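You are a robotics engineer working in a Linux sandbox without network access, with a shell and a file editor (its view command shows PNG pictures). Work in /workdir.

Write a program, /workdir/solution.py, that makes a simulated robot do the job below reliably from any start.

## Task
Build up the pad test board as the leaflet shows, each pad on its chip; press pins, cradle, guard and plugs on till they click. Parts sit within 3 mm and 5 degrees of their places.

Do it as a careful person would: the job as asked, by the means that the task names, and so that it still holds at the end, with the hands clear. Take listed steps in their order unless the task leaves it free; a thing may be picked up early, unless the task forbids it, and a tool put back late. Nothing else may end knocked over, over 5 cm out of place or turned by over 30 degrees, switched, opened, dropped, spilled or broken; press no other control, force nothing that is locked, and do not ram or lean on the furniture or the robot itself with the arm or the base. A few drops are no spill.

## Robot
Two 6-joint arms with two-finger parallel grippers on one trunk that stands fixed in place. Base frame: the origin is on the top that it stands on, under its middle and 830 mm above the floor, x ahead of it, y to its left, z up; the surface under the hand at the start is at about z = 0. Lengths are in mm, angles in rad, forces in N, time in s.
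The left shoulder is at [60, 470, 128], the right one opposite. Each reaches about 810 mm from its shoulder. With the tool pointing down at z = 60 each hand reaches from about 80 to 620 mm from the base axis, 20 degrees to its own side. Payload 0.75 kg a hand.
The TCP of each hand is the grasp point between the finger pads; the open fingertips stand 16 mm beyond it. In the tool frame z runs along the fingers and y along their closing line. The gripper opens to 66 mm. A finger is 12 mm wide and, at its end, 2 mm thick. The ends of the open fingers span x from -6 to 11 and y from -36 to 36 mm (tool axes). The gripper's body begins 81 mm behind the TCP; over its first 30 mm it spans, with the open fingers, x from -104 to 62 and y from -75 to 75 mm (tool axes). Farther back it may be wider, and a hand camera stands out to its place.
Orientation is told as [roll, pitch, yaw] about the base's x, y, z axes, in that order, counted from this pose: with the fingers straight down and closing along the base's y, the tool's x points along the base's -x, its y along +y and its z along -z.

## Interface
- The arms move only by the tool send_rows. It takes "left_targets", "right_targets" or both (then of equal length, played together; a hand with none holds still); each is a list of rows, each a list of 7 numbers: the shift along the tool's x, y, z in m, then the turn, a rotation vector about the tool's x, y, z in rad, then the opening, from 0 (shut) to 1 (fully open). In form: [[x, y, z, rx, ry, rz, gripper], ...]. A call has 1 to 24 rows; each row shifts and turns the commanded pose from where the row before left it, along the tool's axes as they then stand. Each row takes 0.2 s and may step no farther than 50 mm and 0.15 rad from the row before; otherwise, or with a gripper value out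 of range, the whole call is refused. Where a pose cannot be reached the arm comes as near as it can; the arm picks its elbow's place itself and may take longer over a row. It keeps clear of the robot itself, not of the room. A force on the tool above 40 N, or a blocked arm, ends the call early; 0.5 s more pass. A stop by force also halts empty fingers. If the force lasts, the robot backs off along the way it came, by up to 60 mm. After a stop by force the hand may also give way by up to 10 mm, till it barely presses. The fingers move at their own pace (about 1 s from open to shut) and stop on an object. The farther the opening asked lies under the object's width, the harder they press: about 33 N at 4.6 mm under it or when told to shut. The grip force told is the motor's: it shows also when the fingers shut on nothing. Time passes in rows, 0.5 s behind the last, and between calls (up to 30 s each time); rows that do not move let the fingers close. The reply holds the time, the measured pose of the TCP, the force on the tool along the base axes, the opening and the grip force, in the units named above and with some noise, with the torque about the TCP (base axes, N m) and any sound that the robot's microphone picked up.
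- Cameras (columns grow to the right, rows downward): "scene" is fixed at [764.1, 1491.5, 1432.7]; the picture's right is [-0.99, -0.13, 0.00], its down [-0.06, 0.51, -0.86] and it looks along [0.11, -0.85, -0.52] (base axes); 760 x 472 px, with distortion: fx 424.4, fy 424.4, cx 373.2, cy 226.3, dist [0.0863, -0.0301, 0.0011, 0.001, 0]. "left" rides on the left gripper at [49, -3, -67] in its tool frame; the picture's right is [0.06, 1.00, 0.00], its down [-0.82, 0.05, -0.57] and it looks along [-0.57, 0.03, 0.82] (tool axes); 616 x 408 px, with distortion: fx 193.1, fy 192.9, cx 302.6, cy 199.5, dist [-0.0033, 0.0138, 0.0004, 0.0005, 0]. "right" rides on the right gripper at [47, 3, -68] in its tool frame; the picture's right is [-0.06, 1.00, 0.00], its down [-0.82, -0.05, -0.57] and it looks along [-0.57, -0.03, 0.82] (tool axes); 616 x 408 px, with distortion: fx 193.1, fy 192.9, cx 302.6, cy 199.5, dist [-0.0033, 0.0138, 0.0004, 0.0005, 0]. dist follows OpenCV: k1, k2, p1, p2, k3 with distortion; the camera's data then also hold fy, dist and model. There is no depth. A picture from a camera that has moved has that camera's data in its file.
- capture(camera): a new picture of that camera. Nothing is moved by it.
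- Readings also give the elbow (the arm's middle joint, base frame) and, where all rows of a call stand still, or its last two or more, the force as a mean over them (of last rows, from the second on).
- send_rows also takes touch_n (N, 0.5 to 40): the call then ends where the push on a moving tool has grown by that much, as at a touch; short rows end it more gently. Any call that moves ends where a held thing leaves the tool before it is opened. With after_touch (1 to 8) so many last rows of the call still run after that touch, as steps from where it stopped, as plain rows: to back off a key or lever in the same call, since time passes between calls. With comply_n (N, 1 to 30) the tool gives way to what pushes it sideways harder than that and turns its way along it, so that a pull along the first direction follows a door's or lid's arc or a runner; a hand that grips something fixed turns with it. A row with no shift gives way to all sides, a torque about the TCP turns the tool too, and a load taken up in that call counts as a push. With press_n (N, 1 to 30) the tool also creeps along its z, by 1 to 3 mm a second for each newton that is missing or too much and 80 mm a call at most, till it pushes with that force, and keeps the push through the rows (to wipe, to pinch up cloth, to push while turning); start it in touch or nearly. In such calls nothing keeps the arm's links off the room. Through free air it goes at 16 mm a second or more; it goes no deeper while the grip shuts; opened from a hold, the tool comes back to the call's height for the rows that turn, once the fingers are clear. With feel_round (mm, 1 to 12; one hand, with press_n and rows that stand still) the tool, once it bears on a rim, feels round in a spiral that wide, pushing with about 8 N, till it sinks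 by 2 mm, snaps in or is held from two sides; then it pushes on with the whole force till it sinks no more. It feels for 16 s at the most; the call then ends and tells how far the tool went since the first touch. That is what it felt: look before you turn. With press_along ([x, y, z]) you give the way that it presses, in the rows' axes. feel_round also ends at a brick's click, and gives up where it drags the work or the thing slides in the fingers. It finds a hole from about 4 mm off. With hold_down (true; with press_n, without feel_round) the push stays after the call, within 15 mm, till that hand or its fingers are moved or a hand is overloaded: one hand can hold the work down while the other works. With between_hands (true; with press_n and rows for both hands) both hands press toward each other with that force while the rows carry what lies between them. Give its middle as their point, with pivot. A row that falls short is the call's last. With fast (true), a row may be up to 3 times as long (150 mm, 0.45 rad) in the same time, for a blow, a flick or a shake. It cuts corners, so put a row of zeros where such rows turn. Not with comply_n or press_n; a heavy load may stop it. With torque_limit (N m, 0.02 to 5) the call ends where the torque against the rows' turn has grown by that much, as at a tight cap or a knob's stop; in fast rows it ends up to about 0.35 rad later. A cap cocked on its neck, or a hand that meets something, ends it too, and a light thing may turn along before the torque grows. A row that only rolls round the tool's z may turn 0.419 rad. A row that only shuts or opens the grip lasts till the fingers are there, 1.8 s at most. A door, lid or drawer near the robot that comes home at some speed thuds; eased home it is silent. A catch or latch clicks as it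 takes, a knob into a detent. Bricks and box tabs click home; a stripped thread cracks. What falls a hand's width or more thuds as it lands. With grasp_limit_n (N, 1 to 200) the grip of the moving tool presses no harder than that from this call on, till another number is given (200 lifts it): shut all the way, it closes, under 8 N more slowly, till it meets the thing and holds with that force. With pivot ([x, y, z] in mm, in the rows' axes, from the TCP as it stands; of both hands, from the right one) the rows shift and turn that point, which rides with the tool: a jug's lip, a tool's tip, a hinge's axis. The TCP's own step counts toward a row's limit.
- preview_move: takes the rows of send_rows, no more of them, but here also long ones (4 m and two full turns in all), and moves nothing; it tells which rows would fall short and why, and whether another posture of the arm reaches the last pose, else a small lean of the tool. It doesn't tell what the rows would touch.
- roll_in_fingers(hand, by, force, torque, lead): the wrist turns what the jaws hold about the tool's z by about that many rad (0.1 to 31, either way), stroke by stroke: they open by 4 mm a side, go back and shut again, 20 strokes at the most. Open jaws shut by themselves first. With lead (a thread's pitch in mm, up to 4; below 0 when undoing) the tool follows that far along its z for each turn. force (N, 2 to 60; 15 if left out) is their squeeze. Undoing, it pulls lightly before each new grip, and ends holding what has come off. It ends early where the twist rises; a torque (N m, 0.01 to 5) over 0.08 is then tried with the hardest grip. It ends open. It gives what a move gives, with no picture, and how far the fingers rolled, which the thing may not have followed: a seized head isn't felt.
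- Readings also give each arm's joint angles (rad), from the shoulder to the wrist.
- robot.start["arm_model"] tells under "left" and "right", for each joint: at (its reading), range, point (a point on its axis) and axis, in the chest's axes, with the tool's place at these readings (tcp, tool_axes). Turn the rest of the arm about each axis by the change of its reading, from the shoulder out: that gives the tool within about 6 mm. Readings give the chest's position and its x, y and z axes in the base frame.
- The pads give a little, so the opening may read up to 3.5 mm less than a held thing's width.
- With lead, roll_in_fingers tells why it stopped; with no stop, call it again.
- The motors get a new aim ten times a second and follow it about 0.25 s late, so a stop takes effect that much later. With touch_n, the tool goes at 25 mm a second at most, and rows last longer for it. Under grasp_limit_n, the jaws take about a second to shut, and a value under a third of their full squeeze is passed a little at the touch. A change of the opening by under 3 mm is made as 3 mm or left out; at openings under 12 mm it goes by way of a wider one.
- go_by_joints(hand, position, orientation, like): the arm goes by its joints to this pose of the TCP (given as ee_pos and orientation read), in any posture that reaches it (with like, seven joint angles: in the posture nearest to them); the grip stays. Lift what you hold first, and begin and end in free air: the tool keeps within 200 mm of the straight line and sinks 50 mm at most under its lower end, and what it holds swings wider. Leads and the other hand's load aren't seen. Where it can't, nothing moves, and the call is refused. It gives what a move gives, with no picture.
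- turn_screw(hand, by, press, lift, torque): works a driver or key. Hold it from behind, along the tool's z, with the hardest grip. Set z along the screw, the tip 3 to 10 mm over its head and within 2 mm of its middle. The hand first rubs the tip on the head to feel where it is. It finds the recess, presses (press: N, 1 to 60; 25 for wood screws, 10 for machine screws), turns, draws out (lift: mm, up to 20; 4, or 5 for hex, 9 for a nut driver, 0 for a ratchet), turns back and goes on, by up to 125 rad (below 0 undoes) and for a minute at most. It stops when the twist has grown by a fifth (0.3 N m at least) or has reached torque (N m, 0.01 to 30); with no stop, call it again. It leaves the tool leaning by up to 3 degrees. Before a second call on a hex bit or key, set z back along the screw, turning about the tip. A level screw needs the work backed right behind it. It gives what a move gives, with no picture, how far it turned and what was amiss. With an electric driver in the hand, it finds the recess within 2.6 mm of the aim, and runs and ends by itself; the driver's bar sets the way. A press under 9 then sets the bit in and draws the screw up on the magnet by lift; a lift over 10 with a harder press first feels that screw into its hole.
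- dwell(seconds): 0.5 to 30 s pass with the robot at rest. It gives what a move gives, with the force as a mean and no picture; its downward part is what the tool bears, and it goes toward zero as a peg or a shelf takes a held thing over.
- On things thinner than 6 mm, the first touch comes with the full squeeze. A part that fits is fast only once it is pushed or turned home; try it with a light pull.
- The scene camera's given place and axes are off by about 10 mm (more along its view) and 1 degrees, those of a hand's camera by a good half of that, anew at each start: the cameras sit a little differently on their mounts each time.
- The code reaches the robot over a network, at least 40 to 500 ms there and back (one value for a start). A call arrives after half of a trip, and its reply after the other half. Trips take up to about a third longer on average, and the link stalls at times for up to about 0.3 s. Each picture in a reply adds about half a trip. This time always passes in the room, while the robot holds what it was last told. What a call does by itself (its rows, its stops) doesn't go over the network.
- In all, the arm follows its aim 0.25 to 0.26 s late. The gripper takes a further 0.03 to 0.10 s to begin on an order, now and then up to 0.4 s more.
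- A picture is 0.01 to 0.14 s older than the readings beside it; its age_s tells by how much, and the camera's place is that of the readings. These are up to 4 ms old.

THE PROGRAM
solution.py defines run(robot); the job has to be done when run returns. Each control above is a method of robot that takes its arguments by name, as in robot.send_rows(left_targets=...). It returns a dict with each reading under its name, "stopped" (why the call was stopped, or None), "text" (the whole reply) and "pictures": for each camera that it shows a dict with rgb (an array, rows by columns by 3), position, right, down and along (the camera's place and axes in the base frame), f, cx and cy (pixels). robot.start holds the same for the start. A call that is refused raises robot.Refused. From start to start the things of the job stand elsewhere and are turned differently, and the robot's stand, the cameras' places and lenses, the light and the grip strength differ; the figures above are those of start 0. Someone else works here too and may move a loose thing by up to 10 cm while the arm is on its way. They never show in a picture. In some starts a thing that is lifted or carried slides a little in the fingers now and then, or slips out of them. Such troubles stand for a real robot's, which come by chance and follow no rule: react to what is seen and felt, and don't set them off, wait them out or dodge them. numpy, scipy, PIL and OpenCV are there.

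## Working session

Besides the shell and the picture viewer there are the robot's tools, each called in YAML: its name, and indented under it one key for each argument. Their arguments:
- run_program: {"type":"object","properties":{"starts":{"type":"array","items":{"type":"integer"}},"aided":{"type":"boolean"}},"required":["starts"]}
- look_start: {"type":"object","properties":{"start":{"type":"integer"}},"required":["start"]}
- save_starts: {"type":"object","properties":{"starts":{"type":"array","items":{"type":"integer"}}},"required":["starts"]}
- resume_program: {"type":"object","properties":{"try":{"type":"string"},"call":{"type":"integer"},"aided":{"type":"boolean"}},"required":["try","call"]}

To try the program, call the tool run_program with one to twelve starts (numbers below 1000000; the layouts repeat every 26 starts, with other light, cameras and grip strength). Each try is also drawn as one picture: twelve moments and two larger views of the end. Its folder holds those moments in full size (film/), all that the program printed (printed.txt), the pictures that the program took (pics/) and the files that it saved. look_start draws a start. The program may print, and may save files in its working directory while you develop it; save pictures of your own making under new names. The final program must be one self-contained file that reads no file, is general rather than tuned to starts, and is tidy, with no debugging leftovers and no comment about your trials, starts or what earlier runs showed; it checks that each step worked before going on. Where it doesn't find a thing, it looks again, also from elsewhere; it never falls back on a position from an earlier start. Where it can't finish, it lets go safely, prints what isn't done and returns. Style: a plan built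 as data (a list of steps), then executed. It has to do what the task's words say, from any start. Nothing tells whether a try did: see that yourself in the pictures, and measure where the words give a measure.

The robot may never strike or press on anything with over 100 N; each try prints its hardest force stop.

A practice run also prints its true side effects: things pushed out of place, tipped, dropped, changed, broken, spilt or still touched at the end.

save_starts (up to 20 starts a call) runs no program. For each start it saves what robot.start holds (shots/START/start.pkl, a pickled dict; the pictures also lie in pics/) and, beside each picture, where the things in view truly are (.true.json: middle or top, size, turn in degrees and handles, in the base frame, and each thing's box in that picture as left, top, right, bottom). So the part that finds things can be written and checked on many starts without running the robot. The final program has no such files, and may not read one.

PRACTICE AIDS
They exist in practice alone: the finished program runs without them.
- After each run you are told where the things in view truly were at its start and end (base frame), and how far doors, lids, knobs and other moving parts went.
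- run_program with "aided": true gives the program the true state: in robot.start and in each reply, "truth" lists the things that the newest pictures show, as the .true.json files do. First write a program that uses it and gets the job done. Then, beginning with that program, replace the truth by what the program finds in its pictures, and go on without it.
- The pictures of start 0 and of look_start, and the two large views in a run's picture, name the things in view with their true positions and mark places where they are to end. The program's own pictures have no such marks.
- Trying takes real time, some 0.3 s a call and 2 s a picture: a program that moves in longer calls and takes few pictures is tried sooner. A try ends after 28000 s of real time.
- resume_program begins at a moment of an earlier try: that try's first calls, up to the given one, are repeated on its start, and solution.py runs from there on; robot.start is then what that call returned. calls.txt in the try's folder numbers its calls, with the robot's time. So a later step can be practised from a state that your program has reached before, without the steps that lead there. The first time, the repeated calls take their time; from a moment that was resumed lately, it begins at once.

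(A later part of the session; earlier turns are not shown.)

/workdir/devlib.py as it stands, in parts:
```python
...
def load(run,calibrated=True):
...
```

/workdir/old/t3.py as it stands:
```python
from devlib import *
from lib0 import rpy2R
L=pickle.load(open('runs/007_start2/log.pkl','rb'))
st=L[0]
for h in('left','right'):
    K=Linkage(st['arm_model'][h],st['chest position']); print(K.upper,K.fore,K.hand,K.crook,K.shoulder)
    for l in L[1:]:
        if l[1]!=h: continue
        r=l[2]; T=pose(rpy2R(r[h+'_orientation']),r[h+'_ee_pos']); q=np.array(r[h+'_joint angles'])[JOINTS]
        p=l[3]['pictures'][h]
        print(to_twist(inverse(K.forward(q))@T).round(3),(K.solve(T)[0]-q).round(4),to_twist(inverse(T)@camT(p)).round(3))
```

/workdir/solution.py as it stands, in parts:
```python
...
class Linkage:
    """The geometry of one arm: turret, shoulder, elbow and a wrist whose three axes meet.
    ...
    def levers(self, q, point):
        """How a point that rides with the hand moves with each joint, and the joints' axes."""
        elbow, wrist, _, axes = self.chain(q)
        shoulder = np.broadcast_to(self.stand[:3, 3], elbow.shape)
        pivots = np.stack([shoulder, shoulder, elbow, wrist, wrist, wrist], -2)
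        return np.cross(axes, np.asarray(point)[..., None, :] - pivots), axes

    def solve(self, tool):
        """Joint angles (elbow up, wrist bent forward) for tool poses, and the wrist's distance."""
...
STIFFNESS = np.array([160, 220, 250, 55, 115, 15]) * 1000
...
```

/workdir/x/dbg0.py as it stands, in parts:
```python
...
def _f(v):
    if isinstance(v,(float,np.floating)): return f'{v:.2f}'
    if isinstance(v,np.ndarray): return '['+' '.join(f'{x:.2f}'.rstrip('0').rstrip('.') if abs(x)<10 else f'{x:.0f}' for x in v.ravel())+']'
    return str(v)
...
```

```bash
cd /workdir; cat src/o_mount.py src/z_plan.py x/dbg0.py x/dbg1.py devlib.py
```

```text
# ---------------------------------------------------------------- picking up and setting down

def lose(scene, thing, reason):
    scene.things = [each for each in scene.things if each is not thing]
    scene.last_seen = thing.centre
    raise Setback(f"the {thing.kind.name} {reason}")


def approach(scene, thing, move):
    """Bring the open hand to just before a grasp, and look whether the part is there."""
    arm, kind = move.arm, thing.kind
    make_way(scene, arm)
    grasp = arm.link.forward(move.pick)
    back = 35 + max(kind.size) / 4
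    for up, behind in ((10, back), (30, back), (50, back), (50, 20), (60, 0), (35, 0)):
        q, reach = arm.link.solve(shift(z=up) @ grasp @ shift(z=-behind))
        if within_reach(q, reach) and scene.room(arm, q, OPEN).min() > 4:
            break
    if arm.width != OPEN:
        arm.grip(OPEN)
    go(scene, arm, q)
    shots = look_aside(scene, arm)
    arm.follow([q])
    shots.append(arm.look())
    found = [each for each in scene.recognise(shots, kind, thing.centre, 15, [thing])
             if not scene.taken(apply(each[1], kind.head), [thing])]
    keep(shots, kind, found[0][1] if found else thing.pose)  #D
    note("approach", kind.name, np.array([each[0] for each in found]))  #D
    if not found or found[0][0] < LIKELY - 0.1:
        lose(scene, thing, "isn't where it was")
    near = [each for each in found if each[0] > 0.7 * found[0][0]]
    thing.pose = min(near, key=lambda each: norm(apply(each[1], kind.head) - apply(thing.pose, kind.head)))[1]
    check_truth(thing)  #D


def take(scene, things, seat):
    """Pick up whichever of the things is easiest to bring to the seat; gives the move that this begins."""
    moves = [choose_move(scene, thing, seat) for thing in things]
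    thing, move = min(zip(things, moves), key=lambda pair: pair[1].cost)
    for _ in range(3):
        note("move", thing.kind.name, move.arm.name, move.cost, move.goal is seat, move.opening)  #D
        if np.isinf(move.cost):
            raise Setback(f"the {thing.kind.name} can't be grasped")
        approach(scene, thing, move)
        planned, move = move, choose_move(scene, thing, seat, move)
        if np.isfinite(move.cost) and move.arm is planned.arm and np.abs(move.pick - planned.pick).max() < 0.5:
            break
    else:
        raise Setback(f"the {thing.kind.name} doesn't show clearly")
    arm, kind = move.arm, thing.kind
    grasp = arm.link.forward(move.pick)
    arm.grip(move.opening)
    arm.line(shift(z=kind.size[2] / 2 + 18) @ grasp, 10)
    arm.settle(shift(z=3) @ grasp, FINGERTIP, across=0.7, tries=6)
    left = arm.lower(grasp, FINGERTIP, 9, 0.3)
    arm.relax()
    note("at", left, apply(inverse(grasp) @ arm.tool, FINGERTIP) - FINGERTIP, np.arccos(-grasp[2, 2]) / DEG)  #D
    if left > 4:
        arm.line(shift(z=40) @ grasp, 10)
        lose(scene, thing, "can't be got at")
    arm.grip(0, grasp_limit_n=kind.squeeze)
    miss = (inverse(arm.tool) @ grasp)[:3, 3] * (1, 0, 1)
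    held = Thing(kind, shift(*miss) @ inverse(move.hold.pose))
    note("shut", arm.opening)  #D
    if not -4 < arm.opening - kind.width < 2.5:
        arm.grip(move.opening)
        arm.line(shift(z=40) @ grasp, 10)
        lose(scene, thing, "isn't between the fingers")
    scene.things.remove(thing)
    arm.load, scene.last_seen = held, thing.centre
    arm.line(shift(z=20) @ grasp, 5)
    check_load(scene, arm)
    return move


def check_load(scene, arm, shot=None):
    """Make sure that the hand still has its part, and see how that lies in the fingers."""
    load = arm.load
    if arm.opening < load.kind.width - 4.5:
        arm.load = None
        raise Setback(f"the {load.kind.name} slipped out of the fingers")
    if shot:
        shot.blockers = []
        sigma = spread((1.2, 0.3, 1.2), (0.7, 3, 0.7))
        fit = best_fit([shot], load.kind, [shot.tool @ load.pose], sigma, scene.rng, 2, 8)
        if fit.score < 0.45:
            wider = best_fit([shot], load.kind, [shot.tool @ load.pose], 4 * sigma, scene.rng, 6, 24, 0.6)
            fit = wider if wider.score > fit.score + 0.12 else fit
        note("held", fit.score, fit.count, to_twist(inverse(shot.tool @ load.pose) @ fit.pose) / spread(1, 1))  #D
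        keep([shot], load.kind, fit.pose)  #D
        if fit.score > 0.3:
            load.pose = inverse(shot.tool) @ fit.pose


def placing(scene, arm, where):
    """The pose, among those that are as good as this one, in which the hand can best leave its part."""
    kind = arm.load.kind
    load, arm.load = arm.load, None
    cost, q, _ = reach_costs(scene, arm, kind, where, [inverse(load.pose)], [kind.width + 6], (), slack=4)
    arm.load = load
    if np.isinf(cost[0]):
        raise Setback(f"the {kind.name} is held awkwardly")
    return arm.link.forward(q[0]) @ load.pose


def release(scene, arm, where):
    """Let go of the part, which now lies at this pose, and draw the hand up and back."""
    thing = Thing(arm.load.kind, where)
    arm.relax()
    arm.grip(arm.opening + 7, grasp_limit_n=200)
    arm.load = None
    scene.things.append(thing)
    arm.line(shift(z=22) @ arm.tool, 5)
    return thing


def set_down(scene, arm, spot):
    spot = placing(scene, arm, spot)
    go(scene, arm, arm.link.solve(shift(z=15) @ spot @ inverse(arm.load.pose))[0])
    check_load(scene, arm, arm.look())
    target = placing(scene, arm, spot) @ inverse(arm.load.pose)
    arm.settle(shift(z=4) @ target, FINGERTIP, across=2, tries=3)
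    arm.lower(target, FINGERTIP, 7, -2)
    release(scene, arm, spot)


def put_by(scene, arm):
    """Lay down what the hand holds at the best free spot."""
    load, arm.load = arm.load, None
    spots = free_spots(scene, load, 40)
    costs = [reach_costs(scene, arm, load.kind, spot, [inverse(load.pose)], [load.kind.width + 6], ())[0][0] for spot in spots]
    arm.load = load
    if not np.isfinite(costs).any():
        raise Setback(f"there is no free spot for the {load.kind.name}")
    set_down(scene, arm, spots[np.argmin(costs)])


# ---------------------------------------------------------------- mounting parts

# Where to try a part when it doesn't go in, in mm from where its place seems to be.
TRIALS = [(0, 0)] * 2 + [(radius * np.cos(angle), radius * np.sin(angle))
                         for radius, count in ((1.1, 6), (2.2, 8)) for angle in np.arange(count) * 2 * np.pi / count]


def see_board(scene, arm, shots):
    """Note where the pictures put the board with all that is mounted on it; True if they show it."""
    for shot in scene.screen(shots, scene.board, *scene.mounted):
        shot.blockers += [(arm.load.kind.shape, shot.tool @ arm.load.pose)] if arm.load else []
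    fit = best_fit(shots, scene.assembly, [scene.board.pose], spread(2, 0.6), scene.rng, 2, 8, 0.55)
    note("board", fit.score, fit.count, to_twist(inverse(scene.board.pose) @ fit.pose) / spread(1, 1))  #D
    if fit.score > 0.42 and fit.count > 60:
        scene.place_board(fit.pose)
    return fit.score > 0.42


def find_board_again(scene, arm):
    """Look for a board that isn't where it was."""
    shots = [shot for _ in range(3) for shot in look_at(scene, arm, scene.board.centre, 330, [scene.board], True)]
    scene.screen(shots, scene.board, *scene.mounted)
    level = flat(*scene.board.pose[:2, 3], 0, heading(scene.board.pose))
    guesses = [level] + [guess for shot in shots for guess in green_patches(shot)]
    fit = best_fit(shots, scene.assembly, guesses, spread((15, 15, 1), (0.3, 0.3, 5)), scene.rng, 6, 20, 0.55)
    note("board again", fit.score, to_twist(inverse(scene.board.pose) @ fit.pose) / spread(1, 1))  #D
    if fit.score > 0.4:
        scene.place_board(fit.pose)
    raise Setback("the board wasn't where it had been")


def see_seat(scene, arm, part, seat, shots):
    """The pose of a seat, given in the board's frame, by the pictures."""
    check_load(scene, arm, shots[-1])
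    if not see_board(scene, arm, shots):
        find_board_again(scene, arm)
    for host in scene.of(part.host):
        fit = fit_shape(shots, host.kind.shape, host.pose, spread(0.6, 0.4), (2.5, 2, 1.5))
        note("host", fit.score, fit.count, to_twist(inverse(host.pose) @ fit.pose) / spread(1, 1))  #D
        return fit.pose @ inverse(host.seat) @ seat
    return scene.board.pose @ seat


def put_in(scene, arm, part):
    """Bring the held part over its seat, guide it in and push it home; gives whether it clicked."""
    seat = inverse(scene.board.pose) @ placing(scene, arm, scene.board.pose @ shift(*part.seat))
    hover = shift(z=part.entry + 18) @ scene.board.pose @ seat @ inverse(arm.load.pose)
    go(scene, arm, arm.link.solve(hover)[0])
    check_load(scene, arm)
    shots = look_aside(scene, arm, 30 + part.kind.width / 2)
    arm.line(hover, 15)
    place = see_seat(scene, arm, part, seat, shots + [arm.look()])
    place = placing(scene, arm, place)
    seat = inverse(scene.board.pose) @ place
    seat = flat(*part.seat, heading(seat) if part.kind.round else np.round(heading(seat) / (np.pi / 2)) * np.pi / 2)
    clicks = arm.clicks
    span = part.kind.size[0] / 2
    for trial, offset in enumerate(TRIALS):
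        for above, across in ((6, 1), (2, 0.3)):
            target, point = shift(*offset) @ place @ inverse(arm.load.pose), arm.load.pose[:3, 3]
            start = shift(z=part.entry + above) @ target
            done = arm.settle(start, point, span, across)
            note("over", done, apply(arm.tool, point) - apply(start, point))  #D
            if above > 2 and trial < 2 and part.kind.size[0] < 50:
                place = see_seat(scene, arm, part, seat, [arm.look()])
        left = arm.lower(target, point, 10, -1, span, part.entry - 1)
        note("in", trial, left, apply(arm.tool, point) - apply(target, point))  #D
        if not part.entry or left < part.entry - 3.5:
            break
        arm.relax()
        check_load(scene, arm)
        arm.line(shift(z=part.entry + 10) @ target, 5)
    else:
        arm.line(hover, 8)
        raise Setback(f"the {part.kind.name} doesn't go in")
    if part.push and arm.clicks == clicks:
        left = arm.lower(target, point, part.push, -6, span, np.inf)
        note("pushed", left, arm.clicks - clicks, arm.force, apply(arm.tool, point) - apply(target, point))  #D
    check_load(scene, arm)
    return release(scene, arm, place), seat, arm.clicks > clicks


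def see_mounted(scene, arm, thing, seat):
    """How the part lies in its seat: the twist from there, or None if it isn't near."""
    for step in (shift(z=25) @ arm.tool @ shift(z=-25), shift(z=25) @ arm.tool):
        q, reach = arm.link.solve(step)
        if within_reach(q, reach) and scene.room(arm, q, OPEN).min() > 3:
            arm.follow([q])
            break
    arm.grip(OPEN)
    shots = [arm.look()] + look_aside(scene, arm)
    see_board(scene, arm, shots)
    scene.screen(shots, thing)
    sigma = spread(1.5, (2, 2, 0.01) if thing.kind.round else 2)
    fit = best_fit(shots, thing.kind, [scene.board.pose @ seat], sigma, scene.rng, 3, 10, 0.6)
    keep(shots, thing.kind, fit.pose)  #D
    note("mounted", fit.score, fit.count, to_twist(inverse(scene.board.pose @ seat) @ fit.pose) / spread(1, 1))  #D
    thing.pose = fit.pose
    return to_twist(inverse(scene.board.pose @ seat) @ fit.pose) if fit.score > 0.35 else None


def mount(scene, part):
    """Fetch a part and mount it on the board."""
    for _ in range(4):
        seat = scene.board.pose @ shift(*part.seat)
        move = take(scene, find(scene, part.kind), seat)
        if move.goal is seat:
            break
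        set_down(scene, move.arm, move.goal)
    else:
        raise Setback(f"the {part.kind.name} can't be brought to its place")
    thing, seat, clicked = put_in(scene, move.arm, part)
    error = see_mounted(scene, move.arm, thing, seat)
    seated = error is not None and norm(error[:2]) < 2.2 and abs(error[2]) < 2.2 and abs(error[5]) < 3.5 * DEG
    if not (clicked or seated):
        raise Setback(f"the {part.kind.name} doesn't sit right")
    scene.add_mounted(thing, shift(*part.seat))


# ---------------------------------------------------------------- the plan

# A part's seat is in the board's frame; entry is how far above it the part meets its guides, push the most
# force for its click (0: it is only laid in), host the part that it has to be lined up with.
Part = namedtuple("Part", "kind seat entry push host", defaults=[0, 0, None])
Step = namedtuple("Step", "what action details", defaults=[()])


def mounting(what, *part):
    return Step(what, mount, [Part(*part)])


PLAN = [
    Step("find the board, the trays and the leaflet", get_bearings),
    Step("make room for the arms", set_leaflet_aside),
    Step("find the parts", take_stock),
    mounting("lay the blue pad on its chip", BLUE_PAD, (-36, 12, 25.6)),
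    mounting("lay the pink pad on its chip", PINK_PAD, (0, 12, 27.6)),
    mounting("lay the yellow pad on its chip", YELLOW_PAD, (36, 12, 23.6)),
    mounting("set the heat sink on the pads", SINK, (0, 12, 31.6), 12.4),
    mounting("press the first pin in", PIN, (-66, -6, 22.6), 15, 30),
    mounting("press the second pin in", PIN, (66, 30, 22.6), 15, 30),
    mounting("press the third pin in", PIN, (66, -6, 22.6), 15, 30),
    mounting("press the fourth pin in", PIN, (-66, 30, 22.6), 15, 30),
    mounting("press the cradle on", CRADLE, (0, 12, 49.6), 12, 30),
    mounting("lay the first fan in", FAN, (-22, 12, 64.6), 8, 0, CRADLE),
    mounting("lay the second fan in", FAN, (22, 12, 64.6), 8, 0, CRADLE),
    mounting("press the guard on", GUARD, (0, 12, 72.6), 12, 30, CRADLE),
    mounting("press the red plug in", RED_PLUG, (-40, -39, 21.7), 10, 30),
    mounting("press the white plug in", WHITE_PLUG, (0, -39, 21.7), 10, 30),
    mounting("press the orange plug in", ORANGE_PLUG, (40, -39, 21.7), 10, 30),
]
TIDYING = [
    Step("put the leaflet back", put_leaflet_back),
    Step("take the hands away", lambda scene: [park(scene, arm) for arm in scene.arms]),
]
ATTEMPTS = 6


def recover(scene):
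    """After a setback: ease off, rise a little and lay down what a hand still holds."""
    for arm in scene.arms:
        arm.relax()
        if arm.tool[2, 3] < 130:
            arm.follow(at_height(arm.link, np.tile(arm.q, (4, 1)), arm.tool[2, 3] + np.linspace(8, 32, 4)))
        if arm.load:
            check_load(scene, arm)
            put_by(scene, arm)


def carry_out(scene, step):
    """Try a step until it has worked; False if it never did."""
    for attempt in range(ATTEMPTS):
        try:
            if attempt:
                recover(scene)
            step.action(scene, *step.details)
            return True
        except Setback as setback:
            print(f"{step.what}: {setback}")
    return False


def run(robot):
    scene = Scene([Arm(robot, name) for name in ("left", "right")])
    undone = list(PLAN)
    while undone and carry_out(scene, undone[0]):
        undone.pop(0)
    undone += [step for step in [Step("lay down what is held", recover)] + TIDYING if not carry_out(scene, step)]
    print("not done: " + "; ".join(step.what for step in undone) if undone else "The board is built up.")
import pickle,time,sys,os,traceback
import numpy as np
np.set_printoptions(linewidth=200,suppress=True,precision=2)
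class DBG: calls=0; now=0; truth={}; last=None; scene=None; views=[]
def _f(v):
    if isinstance(v,(float,np.floating)): return f'{v:.2f}'
    if isinstance(v,np.ndarray): return '['+' '.join(f'{x:.2f}'.rstrip('0').rstrip('.') if abs(x)<10 else f'{x:.0f}' for x in v.ravel())+']'
    return str(v)
def note(*a): print(f'  #{DBG.calls}',*map(_f,a),flush=True)
def heard(arm,reply):
    for l in reply['text'].split('\n'):
        if l.startswith('heard') or 'out of reach' in l: note('TEXT',arm.name,l[:120])
    if reply.get('stopped'): note('STOPPED',arm.name,str(reply['stopped'])[:140],arm.force)
TN={'heat sink':'heat sink','cradle':'fan cradle','guard':'fan guard','fan':'cooling fan','pin':'push pin','pad':'gap pad','plug':'sensor plug'}
def check_truth(thing):
    n=thing.kind.name; n=TN.get(n) or TN[n.split()[-1]]; T=[np.array(t['centre']) for t in DBG.truth.get(n,[])]
    if T:
        e=min((thing.centre-t for t in T),key=np.linalg.norm); note('  truth',thing.kind.name,thing.centre,'err',e,'tilt',int(np.degrees(np.arccos(thing.pose[2,2].clip(-1,1)))),'!!!' if np.linalg.norm(e)>8 else '')
def keep(shots,kind,where): DBG.views.append((DBG.calls,kind,where,[copy.copy(s) for s in shots]))
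def trace(arm,*a):
    with open('trace.txt','a') as f: print(f'#{DBG.calls}',*map(_f,a),file=f)


class Spy:
    def __init__(s,robot): s.__dict__['r']=robot
    def __getattr__(s,k):
        f=getattr(s.r,k)
        if k in('start','Refused'): return f
        def g(**a):
            r=f(**a); DBG.calls+=1; DBG.last=r; DBG.now=r.get('time',DBG.now)
            for t in r.get('truth') or []:
                if 'size' in t: DBG.truth[t['name']]=[u for u in DBG.truth.get(t['name'],[]) if norm(np.subtract(u['centre'],t['centre']))>6]+[t]
            return r
        return g
def _shot_state(s):
    d=dict(s.__dict__); d['rgb']=cv2.imencode('.png',d['rgb'])[1]; d.pop('smooth'); d['free']=np.packbits(d['free'],1); d['blockers']=[]; return d
def _shot_load(s,d):
    s.__dict__.update(d); s.rgb=cv2.imdecode(d['rgb'],1); s.free=np.unpackbits(d['free'],1).astype(bool); s.smooth=cv2.GaussianBlur(s.rgb.astype(np.float32),(0,0),.6)
Shot.__getstate__=_shot_state; Shot.__setstate__=_shot_load
_G=globals()
class _P(pickle.Pickler):
    def persistent_id(s,o):
        if isinstance(o,Spy): return 'robot'
        if isinstance(o,Kind):
            for k,v in _G.items():
                if v is o: return k
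        if isinstance(o,type) and _G.get(o.__name__) is o and o.__module__==Arm.__module__: return o.__name__
class _U(pickle.Unpickler):
    robot=None
    def persistent_load(s,k): return _U.robot if k=='robot' else _G[k]
def dump(obj,path):
    with open(path,'wb') as f: _P(f,2).dump(obj)
def undump(path): return _U(open(path,'rb')).load()
def snapshot(scene,tag):
    o=scene.overview; scene.overview=[]
    for a in scene.arms: a.reply={k:v for k,v in a.reply.items() if k!='pictures'}
    dump((scene,DBG.calls),f'state_{tag}.pkl'); scene.overview=o
_carry_out=carry_out
def carry_out(scene,step):
    DBG.scene=scene; k=[i for i,s in enumerate(PLAN+TIDYING) if s is step]
    if k: snapshot(scene,k[0])
    t=time.time(); print(f'== {k} {step.what} call {DBG.calls} t={DBG.now:.0f}',flush=True); ok=_carry_out(scene,step); note('ok' if ok else 'FAILED',f'{time.time()-t:.0f}s'); return ok
_run=run
def run(robot):
    spy=_U.robot=Spy(robot)
    try:
        if RESUME:
            scene,DBG.calls=undump(f'/workdir/runs/{RESUME[0]}/state_{RESUME[1]}.pkl')
            for a in scene.arms: a.__dict__={**dict(strain=np.zeros(6),pushing=0),**a.__dict__}; a.__dict__.pop("aim",0)
            scene.assembly.__dict__={**BOARD.__dict__,**scene.assembly.__dict__}
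            for s in (PLAN+TIDYING)[RESUME[1]:RESUME[2]]:
                if not carry_out(scene,s): break
        else: _run(spy)
    except Exception: print(traceback.format_exc()[-900:])
    finally:
        if DBG.scene: snapshot(DBG.scene,'end')
        if DBG.views: dump(DBG.views,'views.pkl')
    if QUIET: print("."*2100)
import glob,os
_src=open('/workdir/x/dbg0.py').read()+'RESUME=None;QUIET=0\n'+''.join(open(f).read() for f in sorted(glob.glob('/workdir/src/*.py')))+open('/workdir/x/dbg1.py').read()
exec(compile(_src,'SRC','exec'))
import pickle
from dev import zoom,save,pics,camT
def draw(shot,items,sc=3,box=None,grid=0):
    px=[shot.project(apply(w,shot.outline(s,w)[0])) for s,w in items]
    if box is None:
        a=np.vstack(px); 
        if len(a)==0: a=np.array([[0,0],[616,408]])
        box=(max(0,int(a[:,0].min())-15),max(0,int(a[:,1].min())-15),min(616,int(a[:,0].max())+15),min(408,int(a[:,1].max())+15))
    o=zoom(shot.rgb,box,sc,grid)
    for p in px:
        for u,v in p: cv2.circle(o,(int(((u-box[0]+.5)*sc-.5)*8),int(((v-box[1]+.5)*sc-.5)*8)),8,(255,0,255),-1,cv2.LINE_AA,3)
    return o
def fit_params(make,par,free,views,reaches=(4,3,2,1.5,1.5),sigma=None,verbose=True):
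    """views: list of [shot,pose]; joint fit of params and per-view poses"""
    par=dict(par)
    for reach in reaches:
        base=make(par); alts=[make({**par,k:par[k]+1e-3}) for k in free]
        J=[];O=[];W=[]; n=len(free)+6*len(views)
        for i,(shot,w) in enumerate(views):
            tc=inverse(shot.camera)@w; eye=inverse(tc)[:3,3]
            pts,tan=base.edges(eye); ok=~base.hides(eye,pts)&shot.shows(shot.pixels(apply(tc,pts)))
            px,nr=shot.normals(tc,pts[ok],tan[ok]); off,st=shot.crossings(px,nr,reach)
            j=np.zeros((ok.sum(),n))
            for k,a in enumerate(alts):
                q=a.edges(eye)[0]
                if len(q)!=len(pts): continue
                j[:,k]=((shot.pixels(apply(tc,q[ok]))-px)*nr).sum(1)/1e-3
            for k,s in enumerate(np.eye(6)*1e-4): j[:,len(free)+6*i+k]=((shot.pixels(apply(tc@from_twist(s),pts[ok]))-px)*nr).sum(1)/1e-4
            J.append(j);O.append(off);W.append(np.clip((st-.015)/.05,0,1))
        J=np.vstack(J);O=np.concatenate(O);W=np.concatenate(W); x=np.zeros(n)
        D=np.diag(np.r_[np.ones(len(free))*.3,np.tile(1/np.square(spread(30,10) if sigma is None else sigma),len(views))])
        for s in(1,.6,.4,.3,.3):
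            w=W/(1+((O-J@x)/max(s*reach,.5))**2)**2; H=J.T@(J*w[:,None])+D; x=np.linalg.solve(H,J.T@(w*O))
        for k,name in enumerate(free): par[name]+=x[k]
        for i,v in enumerate(views): v[1]=v[1]@from_twist(x[len(free)+6*i:][:6])
    sd=np.sqrt(np.diag(np.linalg.inv(H)))*.5
    if verbose: print(' '.join(f'{k}={par[k]:.2f}({sd[i]:.2f})' for i,k in enumerate(free)), 'score',(W*np.exp(-.5*((O-J@x)/.7)**2)).mean())
    return par
def unpack(d):
    s=Shot.__new__(Shot); s.__dict__.update(d); s.smooth=cv2.GaussianBlur(s.rgb.astype(np.float32),(0,0),.6); s.blockers=[]; return s
def crop(s,P,half,size=300,gamma=.6,upright=True):
    """virtual camera aimed at P, upright"""
    C=s.camera[:3,3]; z=unit(np.array(P)-C); x=unit(np.cross(z,UP)); y=np.cross(z,x); g=np.linspace(-half,half,size)
    X=np.array(P)+g[None,:,None]*x+g[:,None,None]*y
    o=cv2.remap(s.rgb,s.project(X).astype(np.float32),None,cv2.INTER_CUBIC)
    return (255*(o/255.)**gamma).astype(np.uint8)
np.set_printoptions(linewidth=200,suppress=True,precision=2)
class _R: pass
def load(run,calibrated=True):
    d=pickle.load(open(glob.glob(f'/workdir/runs/{run}/data.pkl')[-1],'rb')); r=_R(); r.start=d['start']
    arms={h:Arm(r,h) for h in('left','right')}
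    for a,(l,lens,lf) in zip(arms.values(),d['cal']):
        a.lens_fit=lf; a.lens=lf[0]
        if calibrated: a.link.__dict__.update(l); a.lens=lens
    shots=[]
    for l in d['log']:
        a=arms[l['hand']]; a.opening=l['opening']; p=dict(l['picture']); p['rgb']=cv2.imdecode(p['rgb'],1)
        s=Shot(p,a,l['q']); s.tag=l['tag']; s.at=l.get('at'); s.truth=l['truth']; shots.append(s)
    d['truth']=[t for t in d['truth'] if 'size' in t]; d['arms']=list(arms.values()); d['shots']=shots; d['robot']=r
    return d
def true(d,name): return [t for t in d['truth'] if t['name']==name]
def ortho(s,W,z,half,res=1,grid=20):
    g=np.arange(-half,half,res); X=np.stack([*np.meshgrid(g,-g),np.full((len(g),)*2,z)],-1); px=s.project(apply(W,X))
    o=cv2.remap(s.rgb,px.astype(np.float32),None,cv2.INTER_CUBIC); o[~s.shows(px,0)]//=3
    if grid:
        for v in np.arange(-(half//grid)*grid,half,grid):
            p=int((v+half)/res); cv2.line(o,(p,0),(p,6),(255,255,0)); cv2.line(o,(0,p),(6,p),(255,255,0))
            if v%(2*grid)==0: cv2.putText(o,str(int(v)),(p-10,18),0,.35,(255,255,0)); cv2.putText(o,str(int(-v)),(8,p+4),0,.35,(255,255,0))
    return o
ALL=[os.path.basename(os.path.dirname(f)) for f in sorted(glob.glob('/workdir/runs/01[89]_*/data.pkl'),key=lambda f:int(f.split('start')[1].split('/')[0]))]
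KINDS={k.name:k for k in list(globals().values()) if isinstance(k,Kind)}
def scene(r):
    d=load(r); things,cal=pickle.load(open('/workdir/v/big.pkl','rb'))[r]; sc=Scene(d['arms'])
    for a,(l,lens,lf) in zip(sc.arms,cal): a.link.__dict__.update(l); a.lens=lens; a.q=np.array([-0.09,-0.22,1.48,0,1.78,-0.35])
    for s in d['shots']: s.refresh()
    sc.things+=[Thing(KINDS[n],w) for n,w in things if n!='camera post']; sc.board=sc.of(BOARD)[0]; return d,sc
import json
def state(run,tag='end'): return undump(f'/workdir/runs/{run}/state_{tag}.pkl')[0]
def run_pics(run): return sorted(glob.glob(f'/workdir/runs/{run}/pics/*_[lr]*.png'),key=lambda f:int(os.path.basename(f).split('_')[0]))
def pic_shot(sc,f,opening=66):
    p=json.load(open(f[:-3]+'json')); p['rgb']=cv2.imread(f)[...,::-1]; a=sc.arms['right' in os.path.basename(f)]; a.opening=opening
    return Shot(p,a,a.told.solve(camera_pose(p)@inverse(a.mount))[0])
```

```bash
cd /workdir; cat x/j6.py t2.py t3.py; python t3.py 037 | head -40
```

```text
import pickle; JL=[]
def heard(*a): pass
def trace(*a): pass
TILT,LEARN,GAIN,MODE=.6,.5,1,{}
def camera_pose(picture):
    u, _, v = np.linalg.svd(np.array([picture["right"], picture["down"], picture["along"]]).T)
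    return pose(u @ v, picture["position"])
def run(robot):
    global TILT,LEARN,GAIN,MODE
    a=Arm(robot,'left'); K=a.link; log=[]; rng=np.random.default_rng(1); point=np.array([0,0,30.])
    V=[(.6,0,.9,{}),(.6,0,.6,{})]
    for i in range(22):
        while True:
            T=flat(rng.uniform(300,560),rng.uniform(30,330),rng.uniform(130,140),rng.uniform(-2,1))@pose(DOWNWARD)@turn('y',rng.choice([0,0,.7,-.7]))
            q1,dist=K.solve(T)
            if 350<dist<590 and .3<q1[4]<2 and abs(q1[5])<2.6 and abs(q1[3])<1.3 and T[0,3]-200*T[0,2]<560: break
        a.follow(np.linspace(a.q,K.solve(shift(z=30)@T)[0],16)[1:])
        for v,(TILT,LEARN,GAIN,MODE) in enumerate(V):
            a.line(shift(*rng.normal(size=2)*1.5,16)@T@from_twist(rng.normal(size=6)*.015),6); R=[]
            def rec(): R.append(np.r_[apply(a.tool,point)-apply(T,point),to_twist(a.tool@inverse(T))[3:]/DEG,a.force])
            for k in range(8):
                rec(); height=max(R[-1][2]/2-1,0); a.creep(shift(z=height)@T,point,8,.2*height)
            for k in range(4):
                rec(); a.creep(shift(z=R[-1][2]-1.5)@T,point,8)
            rec(); log.append((i,v,q1,np.array(R)))
    pickle.dump(JL,open('jl.pkl','wb')); pickle.dump(log,open('log.pkl','wb')); print('.'*2100)
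from devlib import *
from devlib import _f
log=pickle.load(open(glob.glob(f'runs/{sys.argv[1]}_start*/log.pkl')[0],'rb'))
for v in sorted({l[1] for l in log}):
    R=np.array([l[3] for l in log if l[1]==v]); lat=norm(R[...,:2],axis=2)
    print(v,'lat rms',_f(np.sqrt((lat**2).mean(0))),'\n  med',_f(np.median(lat,0)),'\n  z',_f(R[...,2].mean(0)),_f(R[...,2].std(0)),'\n  tilt',_f(np.sqrt((R[...,3:5]**2).sum(2).mean(0))),'Fz',R[:,4:,8].mean(),R[:,4:,8].max())
import pickle,numpy as np
np.set_printoptions(linewidth=200,suppress=True,precision=2)
J=np.array(pickle.load(open('runs/037_start0/jl.pkl','rb')))*1e3
q0,l0,st,q1,l1,early,jr=J.transpose(1,0,2)
for j in range(6):
    e=(q1-q0-st)[:,j]; s=st[:,j]; on=s*l0[:,j]>0; mv=np.abs(s)>.3; prev=np.r_[0,s[:-1]]
    o=f'{j} still {e[~mv].mean():.2f}/{(e*np.sign(l0[:,j]))[~mv].mean():.2f}±{e[~mv].std():.2f}'
    for n,m in(('cont',mv&(prev*s>.1)),('resume',mv&on&(np.abs(prev)<.3)),('back',mv&~on)):
        for lo,hi in((0,3),(3,8),(8,200)):
            k=m&(np.abs(s)>lo)&(np.abs(s)<=hi)
            if k.sum()>4: x=e[k]*np.sign(s[k]); o+=f' | {n}{lo} n{k.sum()} {x.mean():.1f}±{x.std():.1f}'
    print(o)
0 still -0.00/0.22±0.64 | cont0 n98 0.3±1.0 | cont3 n6 1.6±1.7 | resume0 n51 0.6±1.0 | back0 n83 0.3±1.1 | back3 n17 0.5±1.2
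1 still -0.11/0.29±0.87 | cont0 n79 1.5±1.8 | cont3 n42 1.3±2.1 | cont8 n16 2.3±2.2 | resume0 n53 1.8±2.0 | resume3 n24 1.7±2.1 | back8 n11 2.2±1.7
2 still -0.25/0.16±1.26 | cont0 n106 -1.1±1.4 | cont3 n126 -2.8±2.2 | cont8 n135 -5.4±3.4 | resume0 n21 -0.8±1.6 | resume3 n14 -3.6±1.7 | back3 n5 -1.6±3.0 | back8 n20 -5.8±3.5
3 still 0.06/0.29±1.71 | cont0 n28 -0.5±2.5 | cont3 n46 -3.2±3.1 | cont8 n13 -3.0±4.0 | resume0 n11 -1.2±1.4 | resume3 n11 -1.4±1.9 | resume8 n7 0.3±3.8 | back3 n14 0.2±4.0 | back8 n14 -2.4±5.3
4 still -0.45/0.73±2.37 | cont0 n21 0.5±2.5 | cont3 n70 -1.0±3.1 | cont8 n71 -0.8±3.8 | resume0 n21 1.1±2.5 | resume3 n20 -0.1±2.7 | resume8 n24 -2.4±3.7 | back3 n16 1.1±2.8 | back8 n24 -0.9±4.2
5 still -0.07/0.63±2.21 | cont0 n95 0.4±2.6 | cont3 n61 -0.0±2.9 | cont8 n26 0.0±4.4 | resume0 n52 -0.4±1.8 | resume3 n10 -0.8±4.1 | resume8 n6 -1.6±2.7 | back0 n12 0.2±4.2 | back3 n24 1.1±3.8 | back8 n21 -0.7±5.4
```

```bash
cd /workdir; cat > t4.py <<'E'
import pickle,numpy as np
np.set_printoptions(linewidth=200,suppress=True,precision=2)
J=np.array(pickle.load(open('runs/037_start0/jl.pkl','rb')))*1e3
q0,l0,st,q1,l1,early,jr=J.transpose(1,0,2)
for j in range(6):
    m=np.abs((q1-q0)[:,j])>1; s=np.sign((q1-q0)[m,j]); Q=q1[m]/1e3
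    X=np.c_[s*0+1,s,(q1-q0)[m,j],np.sin(Q[:,1]),s*np.sin(Q[:,1]),np.sin(Q[:,1]+Q[:,2]),np.sin(Q[:,1]+Q[:,2]+Q[:,4])]
    y=l1[m,j]
    for cols in ([0,1],[0,1,2],[0,1,2,3,4,5,6]):
        b=np.linalg.lstsq(X[:,cols],y,rcond=None)[0]; print(j,m.sum(),(s>0).mean().round(2),b,'res',(y-X[:,cols]@b).std().round(2))
    print('   late motion',np.polyfit((q1-q0)[m,j],(q1-early)[m,j],1), 'jr-q',(jr-q1)[:,j].mean().round(2),(jr-q1)[:,j].std().round(2))
E
python t4.py
```

```text
0 197 0.52 [-0.13  1.37] res 1.18
0 197 0.52 [-0.14  1.3   0.02] res 1.18
0 197 0.52 [ 3.06  1.07  0.03 -0.06  1.01 -3.31 -0.24] res 1.16
   late motion [ 0.11 -0.07] jr-q 0.02 0.72
1 277 0.81 [ 4.82 10.98] res 5.99
1 277 0.81 [4.55 9.93 0.25] res 5.89
1 277 0.81 [ 54.62   9.14   0.27   7.72   1.53 -53.99  -4.22] res 5.6
   late motion [0.13 0.02] jr-q -0.03 0.8
2 329 0.87 [4.87 2.58] res 3.69
2 329 0.87 [4.65 2.   0.13] res 3.59
2 329 0.87 [-11.04   2.28   0.15  -3.34  -2.12  17.22   1.07] res 3.46
   late motion [0.07 0.44] jr-q 0.03 1.11
3 221 0.45 [-1.02 -0.34] res 3.73
3 221 0.45 [-0.98 -0.65  0.07] res 3.7
3 221 0.45 [-64.35  -0.71   0.05  -4.85   0.65  67.55   1.75] res 3.3
   late motion [0.06 0.35] jr-q 0.31 1.12
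4 392 0.25 [-1.07  0.58] res 3.57
4 392 0.25 [-0.87  0.09  0.09] res 3.51
4 392 0.25 [ 15.71   0.49   0.08   0.92  -1.68 -17.48  -4.55] res 3.37
   late motion [0.06 0.  ] jr-q 0.34 1.11
5 324 0.56 [0.03 0.63] res 3.61
5 324 0.56 [0.01 0.35 0.05] res 3.59
5 324 0.56 [ 18.56  -0.09   0.04  -1.99   1.36 -18.9   -1.81] res 3.5
   late motion [0.05 0.01] jr-q -1.0 1.25
```

```bash
cd /workdir; sed -n 1,140p old/src_0330/f_arm.py | sed -n 1,22p; grep -n "def lower" -A32 old/src_0330/f_arm.py; cat x/j5.py; ls runs/03[4-7]*
```

```text
# ---------------------------------------------------------------- arm control

OPEN = 66.0
PLAY = np.array([2.5, 15, 4, 2.5, 3, 3.5]) / 1000
SAG = np.array([0, -12, -9, 0, 0, 0]) / 1000
STIFFNESS = np.array([200, 300, 400, 50, 150, 12]) * 1000
NOTICEABLE = np.array([0.5, 1.5, 0.7, 1.5, 1.5, 3]) / 1000


class Arm:
    """One arm: what it reads, what it was last told, and how both differ from the truth."""

    def __init__(self, robot, name):
        self.robot, self.name = robot, name
        self.told = Linkage(robot.start["arm_model"][name], robot.start["chest position"])
        self.link, self.width, self.load, self.clicks = copy.copy(self.told), OPEN, None, 0
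        self.mount = inverse(self.read(robot.start)) @ camera_pose(robot.start["pictures"][name])
        self.lens = self.mount
        self.aim, self.slack = self.q + SAG, np.zeros(6)
        self.unloaded, self.pushing = None, 0
97:    def lower(self, target, point, force, beyond):
98-        """Go straight down till a point of the tool is beyond mm past its place at the target, till something
99-        clicks, or till the tool leans with that force on what holds it up; gives the height that is left."""
100-        def left():
101-            return (apply(self.tool, point) - apply(target, point))[2]
102-
103-        if self.unloaded is None:
104-            self.unloaded, self.pushing = self.aim - self.q - self.slack, 0
105-        clicks, short = self.clicks, 0
106-        for _ in range(45):
107-            height = left()
108-            if height < -beyond or self.clicks > clicks or self.pushing > force:
109-                break
110-            stride = np.clip(height + beyond + 0.3, 1, 1.8)
111-            here, goal = self.link.solve(np.array([shift(z=height - down) @ target for down in (0, stride)]))[0]
112-            levers = self.link.levers(self.q, apply(self.tool, point))[0][:, 2]
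113-            rate = 1 / (levers @ (levers / STIFFNESS))
114-            if not self.follow([goal], lean=-short * (rate * levers / STIFFNESS + (goal - here) / stride)):
115-                break
116-            short = left() - (height - stride)
117-            self.pushing = max(self.pushing + rate * short, 0)
118-            trace(self, left(), self.pushing, apply(self.tool, point) - apply(target, point), to_twist(inverse(target) @ self.tool)[3:] / DEG, self.force)  #D
119-        return left()
120-
121-    def relax(self):
122-        """Take back the push that lower has built up."""
123-        if self.unloaded is not None:
124-            bias, self.unloaded = self.unloaded, None
125-            if self.pushing > 3:
126-                self.slack = np.zeros(6)
127-                self.send(np.linspace(self.aim, self.q + bias, 4)[1:], 1)
128-
129-    def grip(self, width, **options):

import pickle
def run(robot):
    st=robot.start; h='left'; K=Linkage(st['arm_model'][h],st['chest position']); log=[]
    def rd(r): return pose(Rotation.from_euler('xyz',r[h+'_orientation']).as_matrix()@DOWNWARD,r[h+'_ee_pos'])
    qc=K.solve(rd(st))[0]+sag(K.solve(rd(st))[0])
    def go(q,n=1,pad=1):
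        nonlocal qc
        P=[K.forward(qc+(q-qc)*k/n) for k in range(n+1)]; qc=q
        rows=[[*(t[:3]/1000),*t[3:],0] for t in (to_twist(inverse(a)@b) for a,b in zip(P,P[1:]))]+[[0,0,0,0,0,0,0]]*pad
        return robot.send_rows(**{h+'_targets':[[float(v) for v in x] for x in rows]})
    def rec(tag,r): log.append((tag,qc.copy(),rd(r),r['time'],r[h+'_ft_force'],r[h+'_joint angles'],r[h+'_wrist_torque']))

    def now(): return K.solve(rd(robot.dwell(seconds=.5)))[0]
    def wait(tag):
        for k in range(4): rec(tag,robot.dwell(seconds=20))
    go(K.solve(pose(DOWNWARD,(380,400,200)))[0],14,4)
    for p,(xy,R) in enumerate([((380,420),DOWNWARD),((560,330),DOWNWARD),((560,330),rotvec((0,-.75,0))@DOWNWARD),((430,420),rotvec((.75,0,0))@DOWNWARD),((380,420),rotvec((-.6,0,0))@DOWNWARD)]):
        T=pose(R,np.r_[xy,0]-R@(3.5,0,16.4))
        go(K.solve(shift(z=130)@T)[0],22,2); q=K.solve(shift(z=60)@T)[0]; go(q+sag(q),10,2); wait((p,'free'))
        for k in range(60):
            q0=now(); here=K.forward(q0); r=go(qc+K.solve(shift(z=-3)@here)[0]-q0,1,2)
            if r['left_ft_force'][2]>11 and here[2,3]-rd(r)[2,3]<.5: break
        wait((p,'touch'))
        for n in range(3):
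            q0=now(); lv=K.levers(q0,apply(K.forward(q0),(3.5,0,16.4)))[0][:,2]
            r=go(qc-lv*6/np.array([100,150,300,30,60,12])/1000,6,2)
            if r['stopped']: print(p,n,'stopped'); qc=now(); break
            wait((p,'push',n))
        q=K.solve(shift(z=130)@T)[0]; go(q,12,2)
    pickle.dump((log,K.__dict__),open('log.pkl','wb')); print('.'*2100)
runs/034_start0:
calls.txt
film
film.png
log.pkl
pics
printed.txt
solution.py

runs/035_start0:
calls.txt
film
film.png
log.pkl
pics
printed.txt
solution.py

runs/036_start0:
calls.txt
film
film.png
jl.pkl
log.pkl
pics
printed.txt
solution.py

runs/037_start0:
calls.txt
film
film.png
jl.pkl
log.pkl
pics
printed.txt
solution.py
```

```bash
cd /workdir; cat > t4.py <<'E'
from devlib import *
from devlib import _f
log,kd=pickle.load(open('runs/034_start0/log.pkl','rb'))
K=Linkage.__new__(Linkage); K.__dict__.update(kd)
A=[];B=[]
for tag,qc,T,t,F,jr,M in log:
    q=K.solve(T)[0]; lv,ax=K.levers(q,T[:3,3]); tau=-(lv@np.array(F)+ax@np.array(M)*1000)
    A.append((qc-q)*1e3);B.append(tau/STIFFNESS*1e3)
A=np.array(A);B=np.array(B)
for i in range(0,len(log),4): print(log[i][0],_f(A[i]),_f(B[i]),_f(A[i]-B[i]),_f((A-B)[i:i+4].std(0)),_f(np.array(log[i][4])))
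E
python t4.py; grep -n "JL.append" runs/036_start0/solution.py;  sed -n '/def creep/,/def settle/p' runs/036_start0/solution.py; tail -20 runs/036_start0/solution.py | grep V=; python t2.py 036
```

```text
(0, 'free') [-6.71 -9.23 -9.77 9.27 0.15 -11] [-0.93 2.38 -0.7 -1.8 -4.1 1.37] [-5.78 -12 -9.07 11 4.25 -13] [1.53 1.52 0.5 1.48 0.71 0.88] [-1.9 -0.1 2.2]
(0, 'touch') [-3.94 6.19 -3.11 8.73 -12 -10] [-4.19 22 8.51 -4.99 -8.34 1.46] [0.25 -16 -12 14 -3.39 -12] [0.89 0.87 1.08 1.36 0.94 2] [-3.9 -1.4 17]
(0, 'push', 0) [-2.9 20 -0.52 6.55 -8.49 -5.56] [-1.45 36 15 -2.94 -11 0.66] [-1.45 -16 -16 9.49 2.5 -6.23] [0.67 1.11 1.23 0.37 0.75 1.24] [-5.1 0.1 27]
(0, 'push', 1) [-2.37 35 0.64 6.19 -2.89 -4.72] [-3.56 47 23 -3 -8.44 3.49] [1.19 -12 -23 9.2 5.55 -8.21] [0.63 0.12 0.57 0.8 0.7 1.3] [-3.9 -1 34]
(1, 'free') [-1.7 -6.33 6.08 4.49 -3.49 -4.36] [-0.81 -0.94 -2.42 -0.2 -4.22 0.11] [-0.89 -5.39 8.5 4.69 0.72 -4.48] [0.91 2.47 1.86 1.16 1.95 1.54] [-2 0.3 -0.1]
(1, 'touch') [-2.25 5.64 21 3.27 -19 -2.6] [-1.46 27 8.3 -1.7 -8.82 1.93] [-0.79 -21 12 4.98 -10 -4.53] [1.47 2.01 2 1.47 1.51 1.22] [-4.3 0.8 13]
(1, 'push', 0) [-3.43 27 26 5.57 -18 -2.71] [4.54 45 16 3.84 -11 0.56] [-7.97 -19 10 1.73 -6.9 -3.27] [1.87 0.87 0.61 1.65 0.21 1.35] [-5.2 2.9 21]
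(1, 'push', 1) [-3.81 49 29 6.17 -14 -2.31] [2.16 64 24 2.99 -12 3.41] [-5.97 -16 4.75 3.18 -2.27 -5.72] [1.36 0.6 0.28 1.55 0.22 0.52] [-5.8 2.4 29]
(2, 'free') [1.77 11 -3.23 18 1.6 -17] [2.4 5.81 2.46 3.31 -1.27 5.2] [-0.62 4.75 -5.69 15 2.86 -23] [2.08 0.99 1.37 2.98 1.86 2.44] [-0.8 1 2.7]
(2, 'touch') [0.97 32 3.83 32 1.04 -27] [-1.83 27 5.87 1.72 -4.8 -2.62] [2.8 5.07 -2.03 31 5.84 -25] [1.45 0.8 0.46 1.62 0.73 1.55] [-8.3 1.8 14]
(2, 'push', 0) [1.96 52 15 8.74 -3.56 2.42] [-4.12 44 9.99 3.72 -8.59 -2.18] [6.08 8.3 4.77 5.02 5.03 4.6] [2.88 0.46 0.67 0.52 1.41 1.4] [-14 2.3 22]
(2, 'push', 1) [0.65 73 23 9.34 -13 2.41] [0.96 63 17 9.72 -15 7.92] [-0.31 9.77 5.69 -0.38 1.69 -5.51] [1.16 0.94 0.94 1.72 1.23 3.39] [-16 5 30]
(3, 'free') [0.57 8.77 -4.68 1.21 3.98 -2.4] [1.8 2.34 -2 0.28 -6.25 -0.04] [-1.23 6.43 -2.69 0.93 10 -2.36] [1.08 2.72 0.72 0.74 1.62 1.39] [-2.5 1.1 1.9]
(3, 'touch') [-4.59 21 7.03 1.03 -17 5.15] [-4.57 20 0.38 0.94 -21 5.49] [-0.03 0.66 6.65 0.09 3.49 -0.34] [1.09 1.19 0.56 0.71 1.08 0.68] [-7.4 -0.8 14]
(3, 'push', 0) [-6.12 38 4.04 25 -19 5.07] [-9.24 35 12 24 -23 10] [3.12 2.32 -7.93 1.29 4.12 -5.13] [2.03 0.94 1.37 1.17 1.35 1.07] [-3.2 -3.6 23]
(3, 'push', 1) [-3.75 50 11 39 -31 7.85] [-1.17 49 12 43 -37 19] [-2.58 1.27 -1.51 -4.21 5.64 -11] [0.94 0.45 0.8 1.35 1 2.09] [-5.7 0.8 32]
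(4, 'free') [1.87 7.06 -2.99 -7.36 -1.64 1.73] [-2.8 3.25 -0.32 -3.8 -5.2 -1.53] [4.68 3.81 -2.67 -3.55 3.57 3.27] [1.69 1.23 0.76 2.78 0.43 1.2] [-1.7 -1.1 2.8]
(4, 'touch') [5.86 10 2.37 -16 -7.17 11] [5.18 17 3.96 -1.24 -11 -2.08] [0.69 -6.51 -1.59 -15 4.24 13] [1.19 1.06 0.62 0.78 1.16 1.53] [-4.2 3.3 14]
(4, 'push', 0) [3.09 21 9.7 -23 -17 2.08] [4.07 24 9.55 -17 -13 -6.74] [-0.98 -2.92 0.15 -6.6 -3.22 8.83] [0.76 0.79 0.62 0.67 0.23 1.31] [-2.6 2.2 18]
(4, 'push', 1) [2.83 36 9.07 -43 -17 10] [1.67 41 16 -33 -26 -8.68] [1.16 -5.29 -7.38 -10 8.32 19] [0.93 0.56 0.65 1.31 0.91 0.86] [-3.5 1.6 31]
267:        JL.append((q0, l0, GAIN * step, self.q, self.lead))  #D
    def creep(self, target, point, span, leeway=0):
        """One small step that is likeliest to bring a point of the tool, and what lies span mm beside it, to its
        place at the target pose, give or take leeway mm. Joints that would only add scatter stay."""
        here = apply(self.tool, point)
        tolerance = spread(np.array((0.15, 0.15, 0.3)) + leeway, (TILT, TILT, 0.15 / span / DEG))
        matrix = np.hstack(self.link.levers(self.q, here)).T / tolerance[:, None]
        error = np.r_[apply(target, point) - here, to_twist(target @ inverse(self.tool))[3:]] / tolerance
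        used = np.array(list(itertools.product((0, 1), repeat=6)))
        steps = np.linalg.pinv(matrix * used[:, None]) @ error
        scatter = used * np.where(steps * self.lead > 0, SCATTER_ON, SCATTER_BACK) * norm(matrix, axis=0)
        step = steps[(np.square(steps @ matrix.T - error) + np.square(scatter)).sum(1).argmin()]
        q0, l0 = self.q, self.lead  #D
        if not (step.any() and self.follow([self.q + GAIN * step], comply_n=30)):
            return False
        JL.append((q0, l0, GAIN * step, self.q, self.lead))  #D
        self.aim = self.aim + LEARN * (np.abs(step) > 3e-4) * (np.sign(step) * play(self.q) - self.lead)
        return True

    def settle(self, target, point, span=8, across=0.3, tries=9):
    V=[(.6,.4,.9,{}),(.6,.7,.9,{}),(.6,1,.9,{})]
0 lat rms [2.39 1.82 1.19 0.97 0.79 0.75 0.54 0.54 0.76 0.68 0.66 0.66 0.71] 
  med [2.09 1.54 1.04 0.65 0.56 0.55 0.45 0.42 0.57 0.67 0.56 0.48 0.68] 
  z [16 8.39 4.05 1.73 0.02 -0.33 -0.39 -0.16 -0.32 -1.81 -2.89 -4.12 -5.79] [1.36 2.16 2.47 1.85 1.62 0.66 1.03 0.55 1.2 1.61 1.63 2.14 2.58] 
  tilt [1.11 0.5 0.39 0.43 0.48 0.54 0.6 0.63 0.67 0.75 0.76 0.79 0.88] Fz 0.8788888888888889 5.4
1 lat rms [2.49 1.31 0.88 0.64 0.53 0.85 0.84 0.6 0.68 0.93 0.86 0.77 0.82] 
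  med [2.26 1.3 0.77 0.54 0.32 0.5 0.67 0.5 0.41 0.71 0.7 0.53 0.61] 
  z [16 8.75 3.73 1.47 -0.12 0.02 -0.34 -0.31 0.05 -0.72 -2.26 -3.51 -4.84] [2.32 2.3 2.09 2.15 1.82 1.09 1.33 0.85 1 1.37 1.84 2.49 2.32] 
  tilt [1.09 0.36 0.39 0.47 0.55 0.65 0.67 0.57 0.6 0.69 0.74 0.84 0.82] Fz 0.9872222222222221 6.0
2 lat rms [2.62 1.39 0.9 0.97 0.75 1.03 1.16 0.91 0.82 0.9 0.9 0.69 0.9] 
  med [2.31 0.97 0.71 0.83 0.74 0.62 0.85 0.75 0.67 0.54 0.68 0.55 0.7] 
  z [15 8.02 3.89 1.13 -0.53 -0.52 -0.33 0.27 -0.05 -0.93 -2.17 -3.75 -4.94] [2.41 2.89 1.97 1.48 1.71 1.31 0.9 1.47 1.06 1.57 2.1 2.09 1.58] 
  tilt [1.14 0.41 0.34 0.53 0.67 0.76 0.85 0.85 0.8 1.01 1.02 1.09 1.15] Fz 0.75 5.7
```

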